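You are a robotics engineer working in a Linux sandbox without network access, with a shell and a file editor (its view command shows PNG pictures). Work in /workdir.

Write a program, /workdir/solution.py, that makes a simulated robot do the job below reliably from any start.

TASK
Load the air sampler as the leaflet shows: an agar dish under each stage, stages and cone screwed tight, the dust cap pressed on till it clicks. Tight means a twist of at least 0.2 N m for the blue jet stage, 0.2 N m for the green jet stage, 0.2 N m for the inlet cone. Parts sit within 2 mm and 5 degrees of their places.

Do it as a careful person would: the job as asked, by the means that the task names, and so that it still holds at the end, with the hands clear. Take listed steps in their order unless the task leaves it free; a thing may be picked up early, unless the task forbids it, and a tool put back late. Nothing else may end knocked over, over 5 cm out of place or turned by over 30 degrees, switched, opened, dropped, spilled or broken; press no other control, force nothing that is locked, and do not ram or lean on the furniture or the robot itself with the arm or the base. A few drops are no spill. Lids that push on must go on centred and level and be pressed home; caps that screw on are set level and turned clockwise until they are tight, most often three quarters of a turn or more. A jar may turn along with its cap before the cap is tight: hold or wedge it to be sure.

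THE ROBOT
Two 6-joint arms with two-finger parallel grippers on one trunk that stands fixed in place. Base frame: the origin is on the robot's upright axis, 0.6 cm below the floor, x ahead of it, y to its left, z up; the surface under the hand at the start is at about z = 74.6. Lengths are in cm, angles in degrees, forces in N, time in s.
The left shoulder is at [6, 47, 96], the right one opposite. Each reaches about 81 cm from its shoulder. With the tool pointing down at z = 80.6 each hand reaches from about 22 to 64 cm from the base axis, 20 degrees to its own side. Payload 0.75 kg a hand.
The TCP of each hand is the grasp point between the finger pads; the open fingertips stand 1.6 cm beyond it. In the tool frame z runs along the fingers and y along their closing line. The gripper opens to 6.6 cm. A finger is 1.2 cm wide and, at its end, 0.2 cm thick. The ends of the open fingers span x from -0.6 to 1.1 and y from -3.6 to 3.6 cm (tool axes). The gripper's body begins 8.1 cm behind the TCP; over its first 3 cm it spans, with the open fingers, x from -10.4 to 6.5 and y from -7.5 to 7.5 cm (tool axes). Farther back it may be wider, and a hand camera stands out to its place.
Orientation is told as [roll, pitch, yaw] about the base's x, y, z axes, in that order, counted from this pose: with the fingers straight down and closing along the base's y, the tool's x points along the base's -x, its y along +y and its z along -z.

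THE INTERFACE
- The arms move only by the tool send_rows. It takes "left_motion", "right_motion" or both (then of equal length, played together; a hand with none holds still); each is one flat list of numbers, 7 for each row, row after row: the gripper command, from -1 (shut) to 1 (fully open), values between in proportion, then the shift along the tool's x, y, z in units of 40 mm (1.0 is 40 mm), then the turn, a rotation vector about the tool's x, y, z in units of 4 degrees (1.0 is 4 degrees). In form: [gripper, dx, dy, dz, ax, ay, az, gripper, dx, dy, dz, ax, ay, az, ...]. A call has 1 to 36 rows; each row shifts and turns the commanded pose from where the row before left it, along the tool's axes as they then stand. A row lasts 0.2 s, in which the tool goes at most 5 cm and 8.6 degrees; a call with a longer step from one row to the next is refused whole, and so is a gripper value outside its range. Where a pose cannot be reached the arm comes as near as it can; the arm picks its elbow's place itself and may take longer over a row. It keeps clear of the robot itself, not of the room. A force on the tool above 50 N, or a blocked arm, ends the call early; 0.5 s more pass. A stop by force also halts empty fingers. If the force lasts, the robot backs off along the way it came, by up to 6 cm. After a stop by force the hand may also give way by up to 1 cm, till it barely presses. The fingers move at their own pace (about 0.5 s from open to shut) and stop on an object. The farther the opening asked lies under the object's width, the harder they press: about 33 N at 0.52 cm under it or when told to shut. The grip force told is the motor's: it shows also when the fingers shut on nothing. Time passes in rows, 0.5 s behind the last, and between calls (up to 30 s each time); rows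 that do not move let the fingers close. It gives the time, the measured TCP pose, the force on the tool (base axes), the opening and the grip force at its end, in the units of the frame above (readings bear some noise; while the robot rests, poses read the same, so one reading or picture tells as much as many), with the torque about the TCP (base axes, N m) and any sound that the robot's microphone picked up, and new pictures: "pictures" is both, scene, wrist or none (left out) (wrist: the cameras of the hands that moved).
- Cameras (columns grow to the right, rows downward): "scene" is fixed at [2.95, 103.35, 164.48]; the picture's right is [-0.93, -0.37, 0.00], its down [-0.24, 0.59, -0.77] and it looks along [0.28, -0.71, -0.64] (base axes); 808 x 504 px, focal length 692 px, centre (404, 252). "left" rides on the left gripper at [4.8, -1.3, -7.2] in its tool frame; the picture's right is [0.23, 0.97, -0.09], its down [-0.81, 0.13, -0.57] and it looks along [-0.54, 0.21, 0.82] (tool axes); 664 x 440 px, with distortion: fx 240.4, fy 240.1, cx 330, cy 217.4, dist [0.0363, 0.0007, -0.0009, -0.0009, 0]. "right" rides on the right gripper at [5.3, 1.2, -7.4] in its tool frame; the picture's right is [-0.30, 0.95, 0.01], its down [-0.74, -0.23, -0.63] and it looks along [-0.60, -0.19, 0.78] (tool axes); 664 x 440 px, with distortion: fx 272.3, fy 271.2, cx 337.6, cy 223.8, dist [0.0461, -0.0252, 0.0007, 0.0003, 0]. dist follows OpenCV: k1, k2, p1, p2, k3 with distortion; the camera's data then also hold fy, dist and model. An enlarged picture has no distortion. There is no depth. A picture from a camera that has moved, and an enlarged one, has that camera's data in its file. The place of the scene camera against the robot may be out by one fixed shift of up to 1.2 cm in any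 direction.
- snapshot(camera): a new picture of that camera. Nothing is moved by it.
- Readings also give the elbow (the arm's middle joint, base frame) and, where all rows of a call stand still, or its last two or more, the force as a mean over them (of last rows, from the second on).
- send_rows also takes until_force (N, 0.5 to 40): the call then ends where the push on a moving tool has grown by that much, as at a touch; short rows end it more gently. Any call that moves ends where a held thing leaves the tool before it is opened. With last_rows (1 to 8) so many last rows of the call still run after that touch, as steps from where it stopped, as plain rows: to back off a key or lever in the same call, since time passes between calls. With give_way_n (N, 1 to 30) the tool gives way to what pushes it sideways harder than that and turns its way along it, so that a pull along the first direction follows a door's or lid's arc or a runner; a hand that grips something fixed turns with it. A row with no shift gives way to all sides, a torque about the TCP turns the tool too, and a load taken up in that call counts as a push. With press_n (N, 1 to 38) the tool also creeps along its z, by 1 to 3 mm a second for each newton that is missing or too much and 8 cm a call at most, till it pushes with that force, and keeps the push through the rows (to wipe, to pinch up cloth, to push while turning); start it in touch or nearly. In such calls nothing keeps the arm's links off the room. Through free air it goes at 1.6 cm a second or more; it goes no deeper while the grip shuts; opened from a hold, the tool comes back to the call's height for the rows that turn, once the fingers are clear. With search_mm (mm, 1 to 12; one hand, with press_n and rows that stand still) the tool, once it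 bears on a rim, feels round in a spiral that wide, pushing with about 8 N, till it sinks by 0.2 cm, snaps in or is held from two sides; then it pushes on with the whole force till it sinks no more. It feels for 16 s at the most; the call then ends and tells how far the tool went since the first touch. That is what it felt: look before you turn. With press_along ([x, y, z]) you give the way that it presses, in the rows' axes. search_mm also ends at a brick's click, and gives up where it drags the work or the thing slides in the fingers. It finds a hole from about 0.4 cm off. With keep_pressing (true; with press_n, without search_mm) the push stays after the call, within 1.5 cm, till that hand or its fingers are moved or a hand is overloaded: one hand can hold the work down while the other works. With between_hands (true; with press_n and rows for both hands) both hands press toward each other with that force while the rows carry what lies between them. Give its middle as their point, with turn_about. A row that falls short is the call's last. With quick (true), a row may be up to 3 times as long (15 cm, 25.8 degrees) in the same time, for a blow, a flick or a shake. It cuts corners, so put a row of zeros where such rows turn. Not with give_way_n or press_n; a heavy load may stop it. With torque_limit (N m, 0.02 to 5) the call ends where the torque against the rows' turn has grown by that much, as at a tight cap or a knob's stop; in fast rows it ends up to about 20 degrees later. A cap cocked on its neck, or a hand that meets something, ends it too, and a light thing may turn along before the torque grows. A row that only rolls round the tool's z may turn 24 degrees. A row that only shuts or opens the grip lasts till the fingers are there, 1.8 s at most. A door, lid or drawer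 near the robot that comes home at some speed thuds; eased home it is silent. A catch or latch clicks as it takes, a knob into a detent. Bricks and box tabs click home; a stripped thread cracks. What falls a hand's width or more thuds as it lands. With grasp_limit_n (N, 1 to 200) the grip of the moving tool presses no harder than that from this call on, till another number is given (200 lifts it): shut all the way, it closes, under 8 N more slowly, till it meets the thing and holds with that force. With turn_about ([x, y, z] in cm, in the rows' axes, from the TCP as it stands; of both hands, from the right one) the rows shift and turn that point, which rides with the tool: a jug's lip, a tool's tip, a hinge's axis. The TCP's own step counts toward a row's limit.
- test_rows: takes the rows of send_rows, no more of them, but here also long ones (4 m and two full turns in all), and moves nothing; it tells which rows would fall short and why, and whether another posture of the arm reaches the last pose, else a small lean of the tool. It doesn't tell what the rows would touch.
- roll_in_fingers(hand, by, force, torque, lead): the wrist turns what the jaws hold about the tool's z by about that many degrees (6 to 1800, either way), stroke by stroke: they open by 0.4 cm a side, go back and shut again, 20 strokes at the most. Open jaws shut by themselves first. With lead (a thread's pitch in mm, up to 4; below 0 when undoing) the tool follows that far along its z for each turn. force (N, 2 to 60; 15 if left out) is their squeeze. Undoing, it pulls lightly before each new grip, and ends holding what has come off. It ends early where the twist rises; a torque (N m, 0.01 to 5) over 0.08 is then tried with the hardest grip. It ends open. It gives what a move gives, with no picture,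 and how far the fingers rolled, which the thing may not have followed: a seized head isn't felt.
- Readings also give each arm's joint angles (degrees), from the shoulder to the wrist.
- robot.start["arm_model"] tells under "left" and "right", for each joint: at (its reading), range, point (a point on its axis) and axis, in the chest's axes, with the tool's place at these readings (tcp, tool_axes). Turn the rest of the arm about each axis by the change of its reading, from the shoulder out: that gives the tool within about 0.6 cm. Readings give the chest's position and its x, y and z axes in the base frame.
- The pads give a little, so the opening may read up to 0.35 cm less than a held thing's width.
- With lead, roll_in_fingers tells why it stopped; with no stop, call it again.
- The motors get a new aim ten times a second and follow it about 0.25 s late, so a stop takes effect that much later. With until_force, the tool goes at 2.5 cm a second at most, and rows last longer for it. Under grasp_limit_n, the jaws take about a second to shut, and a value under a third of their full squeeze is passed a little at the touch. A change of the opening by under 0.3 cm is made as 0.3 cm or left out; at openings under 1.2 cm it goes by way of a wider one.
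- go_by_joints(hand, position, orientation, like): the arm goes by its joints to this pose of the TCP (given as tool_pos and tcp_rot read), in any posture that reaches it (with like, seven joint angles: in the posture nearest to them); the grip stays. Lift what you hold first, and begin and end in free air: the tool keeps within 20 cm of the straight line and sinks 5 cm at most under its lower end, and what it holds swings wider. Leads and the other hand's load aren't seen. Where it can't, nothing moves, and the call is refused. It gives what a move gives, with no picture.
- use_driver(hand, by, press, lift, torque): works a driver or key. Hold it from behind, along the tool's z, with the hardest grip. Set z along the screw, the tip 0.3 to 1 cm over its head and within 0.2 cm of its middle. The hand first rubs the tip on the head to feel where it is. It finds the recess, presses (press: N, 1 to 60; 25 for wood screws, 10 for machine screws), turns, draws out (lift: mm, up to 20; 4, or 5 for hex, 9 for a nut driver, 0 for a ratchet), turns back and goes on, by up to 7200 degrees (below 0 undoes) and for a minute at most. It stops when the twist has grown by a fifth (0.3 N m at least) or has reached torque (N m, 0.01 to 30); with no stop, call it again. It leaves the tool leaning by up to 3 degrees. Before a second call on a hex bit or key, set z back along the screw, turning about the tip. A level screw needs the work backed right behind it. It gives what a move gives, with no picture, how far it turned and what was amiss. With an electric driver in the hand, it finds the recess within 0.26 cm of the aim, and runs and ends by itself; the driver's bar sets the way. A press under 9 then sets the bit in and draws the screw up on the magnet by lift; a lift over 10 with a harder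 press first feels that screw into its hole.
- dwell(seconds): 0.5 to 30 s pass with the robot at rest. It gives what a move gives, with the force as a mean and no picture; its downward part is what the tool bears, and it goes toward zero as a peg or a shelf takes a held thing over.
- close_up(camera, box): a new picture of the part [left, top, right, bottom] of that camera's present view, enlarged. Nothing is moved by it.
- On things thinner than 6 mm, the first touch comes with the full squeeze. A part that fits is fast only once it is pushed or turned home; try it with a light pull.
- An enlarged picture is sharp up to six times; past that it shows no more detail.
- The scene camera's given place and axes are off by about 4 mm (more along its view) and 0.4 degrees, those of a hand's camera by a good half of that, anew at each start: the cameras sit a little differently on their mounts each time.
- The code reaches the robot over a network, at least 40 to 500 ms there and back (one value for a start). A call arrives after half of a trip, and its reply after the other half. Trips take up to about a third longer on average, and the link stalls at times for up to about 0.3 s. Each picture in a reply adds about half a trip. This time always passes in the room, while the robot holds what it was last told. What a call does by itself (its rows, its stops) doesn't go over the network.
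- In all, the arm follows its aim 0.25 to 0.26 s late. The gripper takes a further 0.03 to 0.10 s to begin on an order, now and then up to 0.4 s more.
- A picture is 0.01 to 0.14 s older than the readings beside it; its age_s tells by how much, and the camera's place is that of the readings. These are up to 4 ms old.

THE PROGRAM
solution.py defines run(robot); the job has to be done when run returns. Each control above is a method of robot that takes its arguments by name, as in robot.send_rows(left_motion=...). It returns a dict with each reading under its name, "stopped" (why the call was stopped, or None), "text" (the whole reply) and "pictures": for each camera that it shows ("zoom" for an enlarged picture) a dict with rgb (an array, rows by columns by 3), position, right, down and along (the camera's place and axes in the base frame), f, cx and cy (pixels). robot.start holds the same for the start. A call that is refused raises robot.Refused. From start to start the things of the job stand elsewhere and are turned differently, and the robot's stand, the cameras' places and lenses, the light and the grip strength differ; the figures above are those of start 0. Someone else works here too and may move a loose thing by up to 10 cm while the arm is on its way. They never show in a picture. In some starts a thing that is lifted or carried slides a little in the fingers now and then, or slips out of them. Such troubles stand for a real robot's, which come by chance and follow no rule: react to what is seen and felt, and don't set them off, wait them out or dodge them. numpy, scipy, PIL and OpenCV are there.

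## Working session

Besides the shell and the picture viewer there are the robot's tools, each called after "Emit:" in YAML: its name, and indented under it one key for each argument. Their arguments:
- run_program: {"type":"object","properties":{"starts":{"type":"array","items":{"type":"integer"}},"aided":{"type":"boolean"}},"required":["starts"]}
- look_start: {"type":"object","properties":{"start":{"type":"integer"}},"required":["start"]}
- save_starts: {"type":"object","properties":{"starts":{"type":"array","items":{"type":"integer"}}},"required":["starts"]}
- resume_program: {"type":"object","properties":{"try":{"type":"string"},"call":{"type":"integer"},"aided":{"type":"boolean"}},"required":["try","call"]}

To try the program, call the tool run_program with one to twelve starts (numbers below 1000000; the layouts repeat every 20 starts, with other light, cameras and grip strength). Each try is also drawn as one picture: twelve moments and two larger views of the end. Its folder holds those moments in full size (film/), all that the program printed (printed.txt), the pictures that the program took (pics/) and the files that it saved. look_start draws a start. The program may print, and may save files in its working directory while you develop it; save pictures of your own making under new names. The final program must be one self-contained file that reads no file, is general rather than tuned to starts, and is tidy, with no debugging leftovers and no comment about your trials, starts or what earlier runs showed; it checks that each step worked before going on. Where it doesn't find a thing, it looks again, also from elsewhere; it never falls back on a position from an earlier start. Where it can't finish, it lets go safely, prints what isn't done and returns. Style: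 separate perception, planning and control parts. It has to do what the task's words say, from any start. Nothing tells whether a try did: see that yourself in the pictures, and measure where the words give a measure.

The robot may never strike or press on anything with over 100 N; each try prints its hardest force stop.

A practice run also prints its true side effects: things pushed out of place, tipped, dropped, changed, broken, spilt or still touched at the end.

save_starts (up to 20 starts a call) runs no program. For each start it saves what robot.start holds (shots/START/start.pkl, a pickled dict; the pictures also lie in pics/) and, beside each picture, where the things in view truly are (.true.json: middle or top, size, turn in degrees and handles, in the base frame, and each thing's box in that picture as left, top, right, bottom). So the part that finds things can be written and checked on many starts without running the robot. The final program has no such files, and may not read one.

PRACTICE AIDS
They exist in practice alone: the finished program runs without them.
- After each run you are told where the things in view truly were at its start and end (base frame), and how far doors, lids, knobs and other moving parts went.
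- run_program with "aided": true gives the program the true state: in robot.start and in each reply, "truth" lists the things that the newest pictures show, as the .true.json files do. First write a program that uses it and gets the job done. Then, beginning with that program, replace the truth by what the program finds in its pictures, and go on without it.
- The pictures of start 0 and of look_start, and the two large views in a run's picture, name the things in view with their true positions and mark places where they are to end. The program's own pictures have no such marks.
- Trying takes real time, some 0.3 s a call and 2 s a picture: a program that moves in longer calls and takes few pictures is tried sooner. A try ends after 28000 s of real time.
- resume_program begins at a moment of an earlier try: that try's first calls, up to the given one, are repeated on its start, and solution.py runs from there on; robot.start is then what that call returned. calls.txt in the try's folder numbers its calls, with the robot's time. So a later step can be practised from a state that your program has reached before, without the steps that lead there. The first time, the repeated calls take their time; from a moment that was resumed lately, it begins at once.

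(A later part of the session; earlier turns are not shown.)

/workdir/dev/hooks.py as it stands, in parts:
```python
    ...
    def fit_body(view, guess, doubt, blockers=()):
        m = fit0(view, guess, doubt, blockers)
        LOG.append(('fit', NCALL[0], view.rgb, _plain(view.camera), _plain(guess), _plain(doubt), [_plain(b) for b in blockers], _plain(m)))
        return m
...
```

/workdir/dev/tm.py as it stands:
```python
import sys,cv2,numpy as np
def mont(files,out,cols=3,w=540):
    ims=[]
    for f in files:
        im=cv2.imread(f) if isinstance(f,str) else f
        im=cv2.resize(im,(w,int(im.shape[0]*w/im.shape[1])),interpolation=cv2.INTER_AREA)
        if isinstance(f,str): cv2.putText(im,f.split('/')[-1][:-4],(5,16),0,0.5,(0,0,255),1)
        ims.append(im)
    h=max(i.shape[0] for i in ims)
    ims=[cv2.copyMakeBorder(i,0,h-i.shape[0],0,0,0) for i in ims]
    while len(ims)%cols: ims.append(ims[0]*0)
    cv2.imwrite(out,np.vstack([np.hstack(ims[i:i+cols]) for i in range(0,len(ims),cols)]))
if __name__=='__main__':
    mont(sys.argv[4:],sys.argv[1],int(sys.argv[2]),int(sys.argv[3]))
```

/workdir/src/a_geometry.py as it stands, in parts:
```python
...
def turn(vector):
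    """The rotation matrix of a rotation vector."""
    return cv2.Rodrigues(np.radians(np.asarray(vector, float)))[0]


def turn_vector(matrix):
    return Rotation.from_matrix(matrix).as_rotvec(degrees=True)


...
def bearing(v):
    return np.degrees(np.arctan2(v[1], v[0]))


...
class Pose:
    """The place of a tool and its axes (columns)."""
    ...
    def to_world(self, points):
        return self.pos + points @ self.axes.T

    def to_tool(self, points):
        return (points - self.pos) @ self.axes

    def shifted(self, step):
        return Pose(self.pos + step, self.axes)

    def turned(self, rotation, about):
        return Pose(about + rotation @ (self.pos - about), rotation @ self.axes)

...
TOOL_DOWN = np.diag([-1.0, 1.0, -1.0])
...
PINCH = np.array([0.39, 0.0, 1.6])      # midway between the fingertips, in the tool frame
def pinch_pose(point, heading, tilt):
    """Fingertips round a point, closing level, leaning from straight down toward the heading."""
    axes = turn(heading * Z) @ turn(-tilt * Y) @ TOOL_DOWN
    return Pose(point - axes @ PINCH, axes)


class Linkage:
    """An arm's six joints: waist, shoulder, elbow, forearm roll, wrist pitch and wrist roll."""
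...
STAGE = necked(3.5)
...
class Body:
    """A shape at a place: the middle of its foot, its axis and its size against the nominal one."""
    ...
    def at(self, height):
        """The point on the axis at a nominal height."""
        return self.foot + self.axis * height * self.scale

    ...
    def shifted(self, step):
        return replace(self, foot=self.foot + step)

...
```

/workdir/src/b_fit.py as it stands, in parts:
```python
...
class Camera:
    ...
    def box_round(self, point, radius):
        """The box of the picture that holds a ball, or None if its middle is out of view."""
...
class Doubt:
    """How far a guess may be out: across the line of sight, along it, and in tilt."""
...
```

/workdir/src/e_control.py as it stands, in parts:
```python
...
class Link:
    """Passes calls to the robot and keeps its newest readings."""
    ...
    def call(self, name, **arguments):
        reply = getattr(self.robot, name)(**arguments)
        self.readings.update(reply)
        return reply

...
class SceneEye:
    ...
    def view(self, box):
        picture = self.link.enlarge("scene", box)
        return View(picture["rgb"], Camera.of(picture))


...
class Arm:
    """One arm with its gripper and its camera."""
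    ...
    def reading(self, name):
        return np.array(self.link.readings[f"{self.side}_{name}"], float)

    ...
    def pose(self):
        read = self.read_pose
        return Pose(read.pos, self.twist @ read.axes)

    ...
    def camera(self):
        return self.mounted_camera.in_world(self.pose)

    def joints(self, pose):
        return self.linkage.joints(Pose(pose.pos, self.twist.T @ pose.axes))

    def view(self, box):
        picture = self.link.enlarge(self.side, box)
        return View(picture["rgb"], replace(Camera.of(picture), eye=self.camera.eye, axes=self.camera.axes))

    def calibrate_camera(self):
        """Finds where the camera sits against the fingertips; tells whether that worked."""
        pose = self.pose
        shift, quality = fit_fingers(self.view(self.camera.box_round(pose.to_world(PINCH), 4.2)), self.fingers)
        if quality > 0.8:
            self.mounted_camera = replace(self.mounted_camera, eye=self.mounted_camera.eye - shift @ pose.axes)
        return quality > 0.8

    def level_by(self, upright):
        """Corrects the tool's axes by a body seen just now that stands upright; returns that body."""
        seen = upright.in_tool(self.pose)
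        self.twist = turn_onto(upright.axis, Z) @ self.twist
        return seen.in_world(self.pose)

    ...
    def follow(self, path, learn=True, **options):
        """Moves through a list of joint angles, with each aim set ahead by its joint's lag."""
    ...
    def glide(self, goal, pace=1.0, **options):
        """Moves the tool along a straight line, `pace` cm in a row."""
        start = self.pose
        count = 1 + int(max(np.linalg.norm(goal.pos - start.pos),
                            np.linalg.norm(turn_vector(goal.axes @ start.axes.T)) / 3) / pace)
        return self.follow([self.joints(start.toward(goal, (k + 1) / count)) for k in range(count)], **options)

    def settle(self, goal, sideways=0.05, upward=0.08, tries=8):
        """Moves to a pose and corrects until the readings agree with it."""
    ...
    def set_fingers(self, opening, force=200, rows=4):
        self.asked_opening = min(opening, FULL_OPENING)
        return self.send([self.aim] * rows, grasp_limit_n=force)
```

```bash
cd /workdir && cat > dev/exp3.py <<'E'

def st(a, tag=''):
    p = a.pose; T = a.reading('ft_torque')
    print('#%d' % a.link.n, tag, 'pinch', p.to_world(PINCH), 'F', a.reading('wrist_force'), 'T', T, 'Ttool %.2f' % (T @ p.axes[:, 2]), 'w', a.opening, a.reading('grasp_force'), 'hd %.1f' % bearing(-p.axes[:, 0]), 'lag', (a.linkage.joints(a.read_pose) - a.linkage.joints(a.aim))[3:])
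def look(a, guess, doubt, blockers=(), rad=None):
    v = a.view(a.camera.box_round(guess.middle, rad or guess.radius + doubt.across + .5))
    return fit_body(v, guess, doubt, (a.fingers, *blockers))
def truth(link, *names):
    T = link.call('snapshot', camera='right')['truth']
    print('   TRUTH', [{k: v for k, v in t.items() if k not in ('box', 'size')} for t in T if t['name'].split()[0] in names])
def run(robot):
    import pickle
    print(list(robot.start))
    s0 = pickle.load(open('/workdir/shots/6/start.pkl', 'rb'))
    now = dict(robot.start); robot.start.update(s0)
    link = Link(robot); a = Arm(link, 'left'); link.readings.update(now); link.n = 0
    link.call('go_by_joints', hand='left', position=(a.reading('tool_pos') + 3 * Z).tolist(), orientation=a.reading('tcp_rot').tolist()); a.aim = a.read_pose
    print(a.calibrate_camera())
    s = 1.076; body = Body(STAGE, np.array([46.9, 15.6, 80.8]), Z, s); hd = bearing(body.foot - a.linkage.shoulder) + 50; tilt = 22
    for stroke, force in enumerate((10, 10, 10, 10, 20, 40)):
        a.glide(pinch_pose(body.at(4.2), hd, tilt), 2)
        m = look(a, body, Doubt(1, 1, 4)); body = a.level_by(m.body); print('look', m.quality, body.foot)
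        a.settle(pinch_pose(body.at(4.0), hd, tilt), .1, .2, 3); a.glide(pinch_pose(body.grip_point, hd, tilt), .3); a.settle(pinch_pose(body.grip_point, hd, tilt), .12, .1, 3)
        a.set_fingers(0, force, 8); st(a, 'grip')
        p0 = a.pose; c = body.foot
        for k in range(1, 6):
            a.follow([a.joints(p0.turned(turn(-(20 * k - d) * Z), c).shifted(-.1 * Z)) for d in (15, 10, 5, 0)], learn=False); st(a, 'turn')
        a.set_fingers(6.6); a.glide(a.pose.shifted(1.2 * Z), .7); truth(link, 'green')
E
cat src/a_geometry.py src/b_fit.py src/e_control.py dev/exp3.py dev/hooks.py > solution.py
```

```text
(no output)
```

Emit:
resume_program:
  try: "006_start6"
  call: 128
  aided: true

```text
start 6: the program ran to its end; ended at 379 s after 90 calls; force stops 0; side effects: the hand isn't clear of air stage green; picture: runs/008_start6/film.png
truly, at the start (base frame, cm): red agar dish middle [56.3, 22.9, 74.6], turned -54.0 degrees; brown agar dish middle [57.0, 33.5, 74.6], turned 168.0 degrees; yellow agar dish middle [49.3, 34.1, 74.6], turned -138.0 degrees; blue jet stage middle [33.7, 2.7, 75.8], turned -148.0 degrees; green jet stage middle [32.6, 19.1, 75.8], turned 118.0 degrees; inlet cone middle [51.5, -6.1, 76.8], turned 56.0 degrees; orange dust cap middle [43.2, -3.1, 74.7], turned -32.0 degrees
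truly, at the end (base frame, cm): red agar dish middle [56.3, 22.9, 74.6], turned -54.0 degrees; brown agar dish middle [57.0, 33.5, 74.6], turned 168.0 degrees; yellow agar dish middle [47.0, 14.9, 82.2], turned -160.0 degrees; blue jet stage middle [33.7, 2.7, 75.8], turned -148.0 degrees; green jet stage middle [46.9, 15.0, 82.9], turned -142.0 degrees; inlet cone middle [51.5, -6.1, 76.8], turned 56.0 degrees; orange dust cap middle [43.2, -3.1, 74.7], turned -32.0 degrees; leaflet middle [80.0, 14.9, 86.3], turned -87.0 degrees
3.9   0.7] T [-0.13 -0.14  0.02] Ttool -0.01 w 5.88 10.0 hd -47.8 lag [-0.68  0.6   0.87]
#57 turn pinch [46.9  15.66 84.11] F [-10.8   3.6   0.4] T [-0.14 -0.34  0.11] Ttool -0.00 w 5.88 10.5 hd -67.4 lag [-0.28  0.25  0.92]
#58 turn pinch [46.94 15.62 84.16] F [-11.5   3.6   0.4] T [-0.03 -0.31  0.16] Ttool -0.03 w 5.88 10.2 hd -87.2 lag [-0.22  0.12  1.15]
   #61 snapshot   ['taken']
   TRUTH [{'name': 'green jet stage', 'centre': [46.9, 15.0, 82.9], 'yaw': 58.0, 'tilt': 0, 'foot_top_z': [81.0, 84.7]}]
look 0.945010183299389 [47.02 15.78 80.76]
#67 grip pinch [47.02 15.78 84.12] F [ 2.3 -2.5  5. ] T [0.35 0.26 0.14] Ttool 0.02 w 5.99 19.1 hd 12.2 lag [-0.47  0.88  0.21]
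#68 turn pinch [47.06 15.78 84.08] F [ 10.8 -12.6  -4.2] T [0.23 0.09 0.04] Ttool 0.04 w 5.99 18.8 hd -7.6 lag [-1.07  0.82  0.87]
#69 turn pinch [47.06 15.7  84.07] F [ 10.9 -10.   -4.6] T [0.32 0.23 0.04] Ttool 0.03 w 5.99 19.3 hd -27.5 lag [-0.41  1.12  0.37]
#70 turn pinch [46.98 15.65 84.12] F [-10.8   5.    0.5] T [-0.19 -0.26  0.09] Ttool -0.06 w 5.99 19.1 hd -47.1 lag [-0.63  0.09  1.08]
#71 turn pinch [46.92 15.59 84.29] F [-11.3   4.3   0.6] T [-0.11 -0.32  0.12] Ttool -0.01 w 5.99 18.8 hd -67.4 lag [-0.54 -0.1   0.88]
#72 turn pinch [47.04 15.46 84.29] F [-13.9   6.5   1. ] T [-0.06 -0.33  0.12] Ttool 0.01 w 5.99 18.9 hd -87.3 lag [-0.6   0.11  1.15]
   #75 snapshot   ['taken']
   TRUTH [{'name': 'green jet stage', 'centre': [47.0, 15.0, 82.9], 'yaw': -39.0, 'tilt': 0, 'foot_top_z': [81.0, 84.7]}]
look 0.9406438631790744 [47.09 15.8  80.77]
#82 grip pinch [47.09 15.79 84.18] F [-2.6  3.1  2.4] T [-0.16 -0.26 -0.11] Ttool 0.02 w 5.96 33.2 hd 12.1 lag [-0.63  0.5   0.1 ]
#83 turn pinch [47.12 15.73 84.13] F [ 12.1 -11.2  -3.2] T [0.26 0.19 0.07] Ttool 0.02 w 5.96 32.9 hd -7.2 lag [-0.84  1.52  1.11]
#84 turn pinch [47.06 15.69 84.17] F [ 12.5 -11.2  -4.4] T [0.21 0.37 0.11] Ttool -0.10 w 5.96 33.0 hd -27.3 lag [-0.83  1.12  1.1 ]
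#85 turn pinch [46.99 15.56 84.25] F [-11.1   6.4   0.5] T [-0.16 -0.31  0.07] Ttool -0.02 w 5.92 32.9 hd -47.5 lag [-0.85  0.8   1.11]
#86 turn pinch [46.94 15.47 84.39] F [-11.6   3.5   0.8] T [-0.15 -0.27  0.13] Ttool -0.05 w 5.92 32.9 hd -67.3 lag [-0.64  0.18  1.29]
#87 turn pinch [47.   15.33 84.41] F [-14.2   5.9   1.6] T [-0.08 -0.17  0.19] Ttool -0.11 w 5.92 32.4 hd -87.5 lag [-0.16  0.3   0.88]
   #90 snapshot   ['taken']
   TRUTH [{'name': 'green jet stage', 'centre': [46.9, 15.0, 82.9], 'yaw': -142.0, 'tilt': 0, 'foot_top_z': [81.0, 84.7]}]
```

```bash
cd /workdir && python3 dev/tm.py view/h0.png 3 530 shots/0/pics/000_left.png shots/0/pics/000_right.png shots/3/pics/000_left.png shots/3/pics/000_right.png shots/9/pics/000_left.png shots/9/pics/000_right.png; python3 - <<'E'
import pickle,json,numpy as np
for s in range(20):
    st=pickle.load(open(f'/workdir/shots/{s}/start.pkl','rb'))
    T={}
    for c in ('scene','left','right'):
        j=json.load(open(f'/workdir/shots/{s}/pics/000_{c}.true.json'))
        for t in (j if isinstance(j,list) else j['things']): T[t['name']]=t
    print(s,np.round(st['pictures']['scene']['position']),np.round(st['left_tool_pos']),np.round(st['right_tool_pos']),' '.join('%s(%d,%d)'%(n[:2],*t['centre'][:2]) for n,t in T.items()), {k:v for k,v in T.get('leaflet',{}).items() if k in('size','yaw','foot_top_z')})
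print(st['arm_model']['left']['range'],st['arm_model']['right']['range'])
E
```

```text
0 [  3. 103. 164.] [ 38.  33. 101.] [ 35.  -4. 103.] ye(45,-4) re(47,45) br(55,25) bl(36,7) gr(38,-11) in(54,5) or(38,36) le(72,12) {'size': [39.4, 18.1, 24.9], 'yaw': -96.0, 'foot_top_z': [74.6, 99.5]}
1 [ 23. -56. 157.] [ 31.  16. 111.] [ 28.  -8. 106.] re(58,27) ye(46,-13) br(35,6) bl(36,-14) gr(42,-27) in(56,-11) or(37,26) {}
2 [  9. -70. 173.] [ 33.  12. 102.] [ 32. -72. 100.] ye(53,23) re(33,-3) br(34,-15) bl(73,-24) gr(52,-26) in(58,-16) or(46,15) {}
3 [ -5. -54. 192.] [ 33.  12. 102.] [ 37. -20. 100.] br(40,14) ye(48,33) re(61,-14) bl(61,5) gr(42,-28) in(54,-24) or(32,0) {}
4 [ 16. -81. 139.] [ 35.   8. 104.] [ 33. -14. 106.] re(40,10) br(45,-41) ye(46,21) bl(53,-5) gr(26,-38) in(51,-21) or(30,-2) {}
5 [ 28. -59. 145.] [ 35.  23. 103.] [ 35.  -3. 101.] re(58,7) ye(54,14) br(38,25) bl(40,-5) gr(56,-22) in(33,14) or(45,30) {}
6 [  9.  81. 134.] [ 38.  43. 108.] [35. -0. 98.] re(56,22) br(57,33) ye(49,34) bl(33,2) gr(32,19) in(51,-6) or(43,-3) {}
7 [ 24. 148. 174.] [ 36.  32. 104.] [ 35.  -5. 101.] ye(58,35) re(42,23) br(41,36) bl(40,-2) gr(36,-13) in(62,2) or(60,14) {}
8 [-16. -34. 144.] [ 33.  14. 106.] [ 33. -13. 102.] br(59,22) ye(61,39) re(52,-2) bl(61,-22) gr(36,-21) in(61,9) or(37,4) {}
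9 [ 37. -76. 142.] [34. 10. 98.] [ 34. -25. 110.] re(35,-2) br(49,15) ye(72,-28) bl(52,-23) gr(45,-35) in(62,-2) or(40,25) {}
10 [ 42.  83. 177.] [42. 77. 99.] [ 27. -11. 108.] br(61,11) ye(65,24) re(29,5) bl(56,-18) gr(41,3) in(40,-14) or(55,-31) {}
11 [ 17. 120. 181.] [34.  8. 98.] [ 36. -28. 105.] br(61,18) ye(31,9) re(47,12) bl(41,-5) gr(59,-29) in(51,-18) or(49,-38) {}
12 [ 35.  62. 135.] [35.  3. 97.] [ 40. -41. 103.] br(44,14) ye(57,1) re(33,-1) bl(35,-27) gr(46,-44) in(58,-19) or(53,-35) {}
13 [ 29. -69. 152.] [ 33.  13. 103.] [ 32. -14. 103.] br(58,1) ye(36,-41) re(37,3) bl(49,-26) gr(61,-25) in(38,-21) or(53,23) {}
14 [  6. -72. 134.] [ 34.  25. 103.] [ 28.  -8. 105.] re(45,24) ye(66,-32) br(47,17) bl(43,-7) gr(31,-22) in(64,-1) or(60,23) {}
15 [  11. -102.  159.] [ 35.   3. 101.] [ 31. -28. 110.] re(48,9) ye(50,24) br(52,-17) bl(62,4) gr(33,-31) in(34,-4) or(60,-18) {}
16 [ 27.  80. 142.] [ 38.  23. 106.] [35. -7. 98.] re(33,20) ye(56,24) br(67,32) bl(61,-24) gr(52,-11) in(39,-1) or(54,14) {}
17 [ -1. -63. 192.] [34. 10. 97.] [ 36. -21. 101.] br(43,-37) ye(53,21) re(56,-9) bl(52,-37) gr(60,-20) in(44,-29) or(59,29) le(77,-15) {'size': [41.4, 19.0, 26.2], 'yaw': -93.0, 'foot_top_z': [73.4, 99.6]}
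18 [ 35. 112. 155.] [ 34.  24. 102.] [ 35.  -7. 103.] br(47,36) ye(27,-17) re(53,19) bl(38,-19) gr(51,-28) in(56,-12) or(60,10) {}
19 [ 25.  93. 153.] [ 34.   8. 100.] [ 31. -17. 106.] re(57,-23) ye(33,-7) br(62,15) bl(62,-1) gr(39,-27) in(29,-22) or(42,7) {}
[[-175.0, 175.0], [-104.0, 70.0], [0.0, 0.0], [2.0, 178.0], [-175.0, 175.0], [-105.0, 126.0], [-175.0, 175.0]] [[-175.0, 175.0], [-104.0, 70.0], [0.0, 0.0], [2.0, 178.0], [-175.0, 175.0], [-105.0, 126.0], [-175.0, 175.0]]
```

View /workdir/view/h0.png

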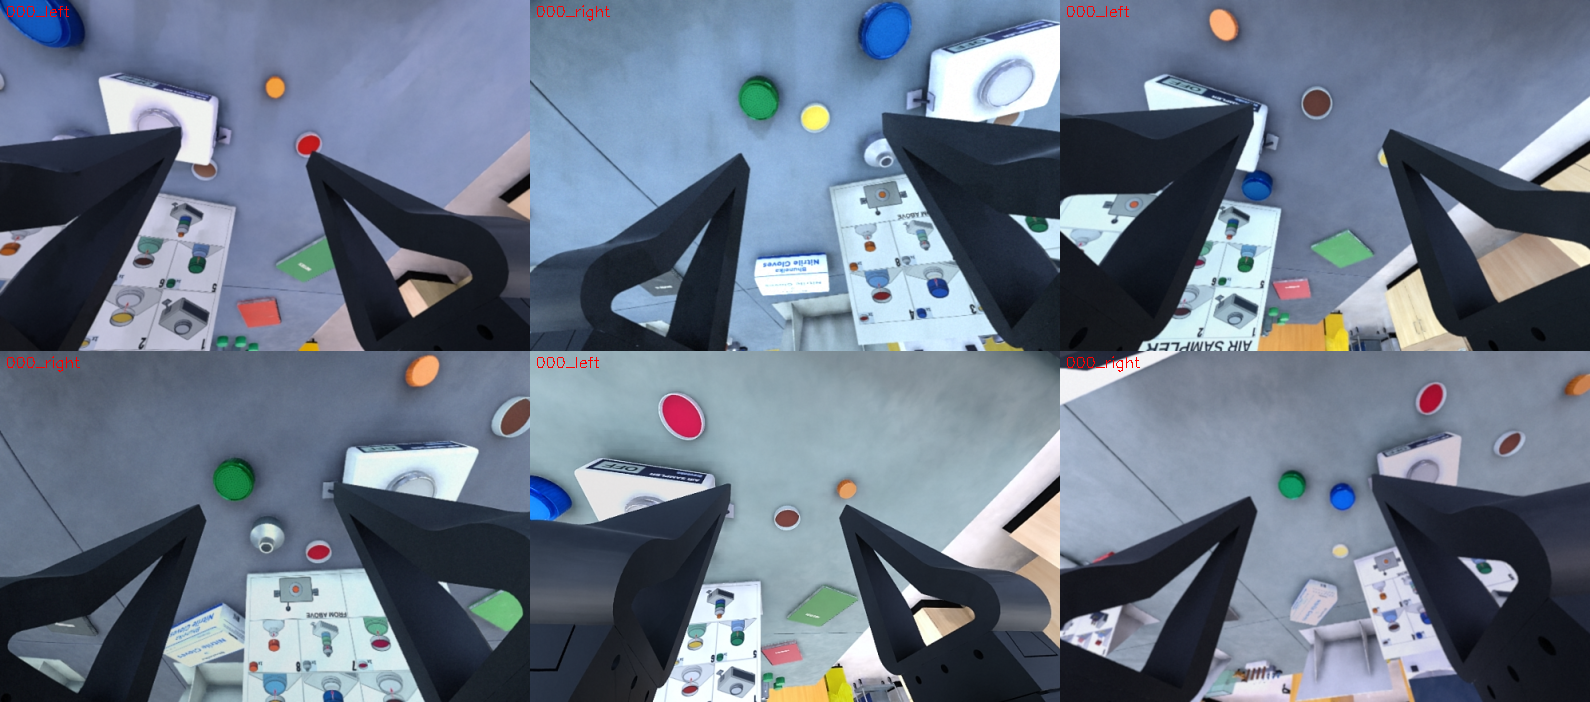

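```bash
cd /workdir && head -c 1500 runs/008_start6/printed.txt; python3 - <<'E'
import pickle,numpy as np
exec(open('src/a_geometry.py').read())
np.set_printoptions(precision=3,suppress=True,linewidth=220)
L=pickle.load(open('runs/007_start6/log.pkl','rb'))
print([e[4]['text'] for e in L if e[0]=='call' and e[2]=='go_by_joints'][0][:300])
s0=pickle.load(open('shots/6/start.pkl','rb')); lk=Linkage(s0['arm_model']['left'],s0['chest position'])
L=pickle.load(open('runs/006_start6/log.pkl','rb'))
A=[];B=[];Q=[]
for e in L:
    if e[0]=='call': r=e[4]
    if e[0]=='lag' and e[1]==lk.sense:
        q,aim=e[2],e[3]; p=lk.pose(q); J=[]
        for j in range(6):
            p2=lk.pose(q+0.01*np.eye(6)[j]); J.append(np.r_[(p2.pos-p.pos)/100,np.radians(turn_vector(p2.axes@p.axes.T))]/np.radians(.01))
        B.append(np.array(J)@np.r_[r['left_wrist_force'],r['left_ft_torque']]);A.append(q-aim);Q.append(q)
A=np.array(A);B=np.array(B)
for j in range(6):
    c=np.polyfit(A[:,j],B[:,j],1);print(j,'Nm/deg',c,'res',np.std(B[:,j]-np.polyval(c,A[:,j])),'tau range',np.percentile(B[:,j],[3,50,97]),'lag',np.percentile(A[:,j],[3,50,97]))
E
```

```text
['stopped', 'text', 'time_s', 'left_tool_pos', 'left_tcp_rot', 'left_wrist_force', 'left_ft_torque', 'left_gripper_width', 'left_grasp_force', 'left_joint angles', 'left_elbow', 'right_tool_pos', 'right_tcp_rot', 'right_wrist_force', 'right_ft_torque', 'right_gripper_width', 'right_grasp_force', 'right_joint angles', 'right_elbow', 'chest position', 'chest axes', 'taken', 'truth', 'pictures', 'arm_model']
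True
look 0.9740932642487047 [47.   15.77 80.72]
#12 grip pinch [47.11 15.69 83.92] F [-6.7  6.7  2.5] T [0.24 0.14 0.09] Ttool 0.02 w 5.88 9.4 hd 12.7 lag [-0.8   0.85  0.62]
#13 turn pinch [47.07 15.63 83.91] F [ 11.4 -12.2  -5. ] T [0.32 0.17 0.09] Ttool 0.03 w 5.88 9.8 hd -7.3 lag [-1.22  1.25  0.93]
#14 turn pinch [47.16 15.58 83.95] F [ 12.4 -10.5  -6.8] T [0.31 0.29 0.01] Ttool 0.04 w 5.88 9.9 hd -27.1 lag [-0.9   0.95  0.74]
#15 turn pinch [47.06 15.53 83.94] F [-10.4   7.5   1. ] T [-0.32 -0.18  0.09] Ttool -0.12 w 5.88 9.7 hd -46.5 lag [-0.94  0.03  1.45]
#16 turn pinch [46.98 15.42 84.04] F [-10.1   4.4   3.2] T [-0.02  0.12 -0.02] Ttool -0.03 w 5.88 10.0 hd -66.6 lag [-0.46  0.28  1.08]
#17 turn pinch [47.   15.29 84.14] F [-13.1   5.3   2.5] T [-0.08 -0.17  0.17] Ttool -0.09 w 5.88 10.5 hd -86.5 lag [-0.66  0.3   1.58]
   #20 snapshot   ['taken']
   TRUTH [{'name': 'green jet stage', 'centre': [46.9, 15.0, 82.9], 'yaw': -8.0, 'tilt': 0, 'foot_top_z': [81.0, 84.7]}]
look 0.9373737373737374 [47.01 15.75 80.77]
#27 grip pinch [46.96 15.74 83.93] F [-9.3 10.8  1. ] time_s: 143.7
left_tool_pos: [46.18, 19.99, 92.1]
left_tcp_rot: [0.6, -19.8, -20.6]
left_wrist_force: [0.9, -1.4, -1.8]
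left_ft_torque: [0.28, 0.23, 0.01]
left_gripper_width: 6.59
left_grasp_force: 0.0
left_joint angles: [36.3, 17.0, 0.0, 96.7, -7.9, 47.7, 20.2]
left_elbow: [17.7, 38.41, 123.01]
rig
0 Nm/deg [0.997 0.05 ] res 0.4750343138614211 tau range [-0.924 -0.038  0.804] lag [-0.304 -0.089  0.239]
1 Nm/deg [ 1.219 -0.011] res 1.4209224168872279 tau range [-2.35   1.387  4.772] lag [-0.555  1.364  2.787]
2 Nm/deg [5.326 1.161] res 1.6641097788035926 tau range [-3.905  1.387  5.256] lag [-0.727 -0.064  0.614]
3 Nm/deg [0.078 0.122] res 0.18157975496695727 tau range [-0.181  0.025  0.47 ] lag [-2.379 -0.437  0.074]
4 Nm/deg [-2.342  0.516] res 1.3558527453158846 tau range [-2.611 -0.123  2.745] lag [-0.259  0.197  0.795]
5 Nm/deg [ 0.004 -0.   ] res 0.05035523618591631 tau range [-0.077 -0.011  0.085] lag [-0.214  0.307  2.215]
```

```bash
cd /workdir && python3 - <<'E'
import pickle,numpy as np
np.set_printoptions(precision=2,suppress=True,linewidth=220,sign=' ',floatmode='fixed')
L=[e for e in pickle.load(open('runs/006_start6/log.pkl','rb')) if e[0]=='call']
for a,b in zip(L[28:50],L[29:51]):
    f=lambda k:np.array(b[4][k])-a[4][k]
    print(b[1],b[2][:5],list(b[3])[0][:5],'%.1f'%f('time_s'),f('left_tool_pos'),f('left_tcp_rot'),'R',f('right_tool_pos'),f('right_tcp_rot'))
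L=[e for e in pickle.load(open('runs/007_start6/log.pkl','rb')) if e[0]=='call']
for e in L[80:93]: print(e[1],np.array(e[4]['left_tool_pos']),np.array(e[4]['left_joint angles']))
E
```

```text
Traceback (most recent call last):
  File "<stdin>", line 6, in <module>
  File "<stdin>", line 5, in <lambda>
KeyError: 'time_s'
```

```bash
cd /workdir && python3 - <<'E'
import pickle,numpy as np
np.set_printoptions(precision=2,suppress=True,linewidth=220,sign=' ',floatmode='fixed')
L=[e for e in pickle.load(open('runs/006_start6/log.pkl','rb')) if e[0]=='call']
print([(list(e[4]),e[4]['text']) for e in L if e[2]=='close_up'][3])
L=[e for e in L if e[2]=='send_rows']
for a,b in zip(L[22:36],L[23:37]):
    f=lambda k:np.array(b[4][k])-a[4][k]
    print(b[1],b[2][:5],list(b[3])[0][:5],'%.1f'%f('time_s'),f('left_tool_pos'),f('left_tcp_rot'),'R',f('right_tool_pos'),f('right_tcp_rot'))
L=[e for e in pickle.load(open('runs/007_start6/log.pkl','rb')) if e[0]=='call']
for e in L[80:93]: print(e[1],np.array(e[4]['left_tool_pos']),np.array(e[4]['left_joint angles']))
E
ls runs/006_start6/pics | head -30 | tr '\n' ' '
```

```text
(['stopped', 'text', '6.61 times; it has an f, cx and cy of its own', 'truth'], '6.61 times; it has an f, cx and cy of its own')
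32 send_ left_ 1.4 [ 0.08  0.14 -0.03] [-0.20  0.20 -0.10] R [ 0.00  0.00  0.00] [ 0.00  0.00  0.00]
36 send_ left_ 3.9 [ 0.08  0.01 -0.39] [-0.50 -0.40  0.90] R [ 0.00  0.00  0.00] [ 0.00  0.00  0.00]
37 send_ left_ 1.4 [-0.04  0.16 -0.02] [ 0.60  0.00 -0.80] R [ 0.00  0.00  0.00] [ 0.00  0.00  0.00]
38 send_ left_ 1.4 [ 0.12 -0.14 -0.09] [-0.10 -0.20  0.50] R [ 0.00  0.00  0.00] [ 0.00  0.00  0.00]
39 send_ left_ 1.4 [-0.10 -0.03 -0.01] [ 0.00  0.20  0.00] R [ 0.00  0.00  0.00] [ 0.00  0.00  0.00]
40 send_ left_ 1.5 [-0.03 -0.04  0.07] [-0.20  0.00 -0.10] R [ 0.00  0.00  0.00] [ 0.00  0.00  0.00]
41 send_ left_ 1.4 [ 0.02  0.05  0.08] [-0.10 -0.10  0.00] R [ 0.00  0.00  0.00] [ 0.00  0.00  0.00]
42 send_ left_ 1.4 [-0.01  0.14 -0.15] [ 0.40  0.20 -0.10] R [ 0.00  0.00  0.00] [ 0.00  0.00  0.00]
43 send_ left_ 1.6 [ 0.12 -0.24  0.19] [-0.40 -0.30  0.10] R [ 0.00  0.00  0.00] [ 0.00  0.00  0.00]
45 send_ left_ 2.2 [-0.16  0.22 -0.21] [-0.10  0.40 -0.20] R [ 0.00  0.00  0.00] [ 0.00  0.00  0.00]
48 send_ left_ 3.2 [-0.07  0.00 -0.29] [ 0.20 -0.20  0.00] R [ 0.00  0.00  0.00] [ 0.00  0.00  0.00]
49 send_ left_ 1.8 [ 0.01  0.02 -0.20] [-0.20 -0.20  0.60] R [ 0.00  0.00  0.00] [ 0.00  0.00  0.00]
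50 send_ left_ 2.0 [ 0.19 -0.16 -0.09] [ 0.00 -0.80  0.20] R [ 0.00  0.00  0.00] [ 0.00  0.00  0.00]
51 send_ left_ 2.6 [-0.03  0.03 -0.03] [ 0.00  0.20  0.00] R [ 0.00  0.00  0.00] [ 0.00  0.00  0.00]
81 [ 46.42  20.20  92.00] [36.20 17.20  0.00 96.70 -8.70 47.50 20.80]
82 [ 46.37  20.15  91.99] [36.20 17.20  0.00 96.70 -8.40 47.50 20.40]
83 [ 46.39  20.06  92.02] [36.30 17.20  0.00 96.70 -8.50 47.40 20.40]
84 [ 46.39  20.04  92.03] [36.40 17.20  0.00 96.70 -8.80 47.40 20.80]
85 [ 46.37  20.05  92.03] [36.40 17.20  0.00 96.70 -8.70 47.40 20.70]
86 [ 46.34  20.02  92.07] [36.40 17.10  0.00 96.70 -8.60 47.40 20.30]
87 [ 46.30  20.00  92.09] [36.50 17.10  0.00 96.70 -8.80 47.50 20.80]
88 [ 46.26  19.92  92.09] [36.50 17.10  0.00 96.70 -8.50 47.40 20.10]
89 [ 46.37  19.92  92.10] [36.50 17.10  0.00 96.70 -8.80 47.20 20.80]
90 [ 46.32  19.86  92.11] [36.50 17.10  0.00 96.70 -8.60 47.20 20.40]
91 [ 46.33  19.89  92.11] [36.60 17.10  0.00 96.70 -8.80 47.30 20.70]
92 [ 46.23  19.78  92.10] [36.70 17.10  0.00 96.70 -8.80 47.30 20.50]
93 [ 46.55  20.33  92.32] [36.00 16.80  0.00 96.60 -8.80 47.60 20.50]
000_left.json 000_left.png 000_right.json 000_right.png 000_scene.json 000_scene.png 001_zoom.json 001_zoom.png 002_zoom.json 002_zoom.png 004_zoom.json 004_zoom.png 005_zoom.json 005_zoom.png 011_zoom.json 011_zoom.png 013_zoom.json 013_zoom.png 031_zoom.json 031_zoom.png 037_zoom.json 037_zoom.png 042_zoom.json 042_zoom.png 043_zoom.json 043_zoom.png 044_zoom.json 044_zoom.png 055_zoom.json 055_zoom.png 
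```

```bash
cd /workdir && python3 - <<'E'
import pickle,numpy as np,json,glob
exec(open('src/a_geometry.py').read())
np.set_printoptions(precision=3,suppress=True,linewidth=220,sign=' ',floatmode='fixed')
for run in ('006_start6','008_start6'):
  L=[e for e in pickle.load(open(f'runs/{run}/log.pkl','rb')) if e[0]=='call']
  for e in L:
    if 'left_tool_pos' in e[4]: r=e[4]
    if e[2]=='close_up' and e[3]['camera']=='left' and e[1]>2:
        try: j=json.load(open(f'runs/{run}/pics/%03d_zoom.json'%e[1]))
        except Exception as x: continue
        p=Pose(np.array(r['left_tool_pos']),Rotation.from_euler('xyz',r['left_tcp_rot'],degrees=True).as_matrix()@TOOL_DOWN)
        j=j.get('camera',j) if isinstance(j.get('camera'),dict) else j
        print(e[1],p.to_tool(np.array(j['position'])),np.array(j['along'])@p.axes)
print(j)
E
```

```text
11 [  3.302  -1.812 -11.259] [-0.654  0.164  0.738]
58 [-20.068 -17.611  -4.568] [ 0.099  0.962  0.256]
{'position': [31.66, -5.07, 96.36], 'right': [-0.6565, 0.7428, 0.1309], 'down': [0.3046, 0.1024, 0.9469], 'along': [0.6901, 0.6616, -0.2935], 'f': 1339.7, 'cx': 176.3, 'cy': 550.9, 'age_s': 0.043}
```

```bash
cd /workdir && python3 - <<'E'
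import pickle,numpy as np,json,glob
exec(open('src/a_geometry.py').read())
np.set_printoptions(precision=3,suppress=True,linewidth=220,sign=' ',floatmode='fixed')
for run in ('006_start6',):
  L=[e for e in pickle.load(open(f'runs/{run}/log.pkl','rb')) if e[0]=='call']
  F=sorted(glob.glob(f'runs/{run}/pics/*zoom.json'));print(len(F),sum(e[2]=='close_up' for e in L));k=0
  for e in L:
    if 'left_tool_pos' in e[4]: r=e[4]
    if e[2]=='close_up':
        j=json.load(open(F[k]));k+=1
        if e[3]['camera']!='left' or e[1]<3: continue
        p=Pose(np.array(r['left_tool_pos']),Rotation.from_euler('xyz',r['left_tcp_rot'],degrees=True).as_matrix()@TOOL_DOWN)
        print(e[1],p.to_tool(np.array(j['position'])),np.array(j['along'])@p.axes)
E
```

```text
29 29
9 [ 4.873 -1.376 -6.981] [-0.635  0.161  0.756]
11 [ 4.871 -1.397 -6.983] [-0.634  0.161  0.756]
25 [ 4.819 -1.362 -6.978] [-0.635  0.159  0.756]
35 [ 4.858 -1.372 -7.006] [-0.635  0.160  0.756]
47 [ 4.846 -1.378 -6.934] [-0.635  0.160  0.756]
58 [ 4.858 -1.374 -6.964] [-0.635  0.160  0.756]
63 [ 4.873 -1.354 -6.955] [-0.636  0.160  0.755]
75 [ 4.841 -1.364 -6.973] [-0.634  0.160  0.756]
91 [ 4.848 -1.412 -6.986] [-0.634  0.159  0.756]
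109 [ 4.849 -1.403 -6.980] [-0.634  0.160  0.756]
```

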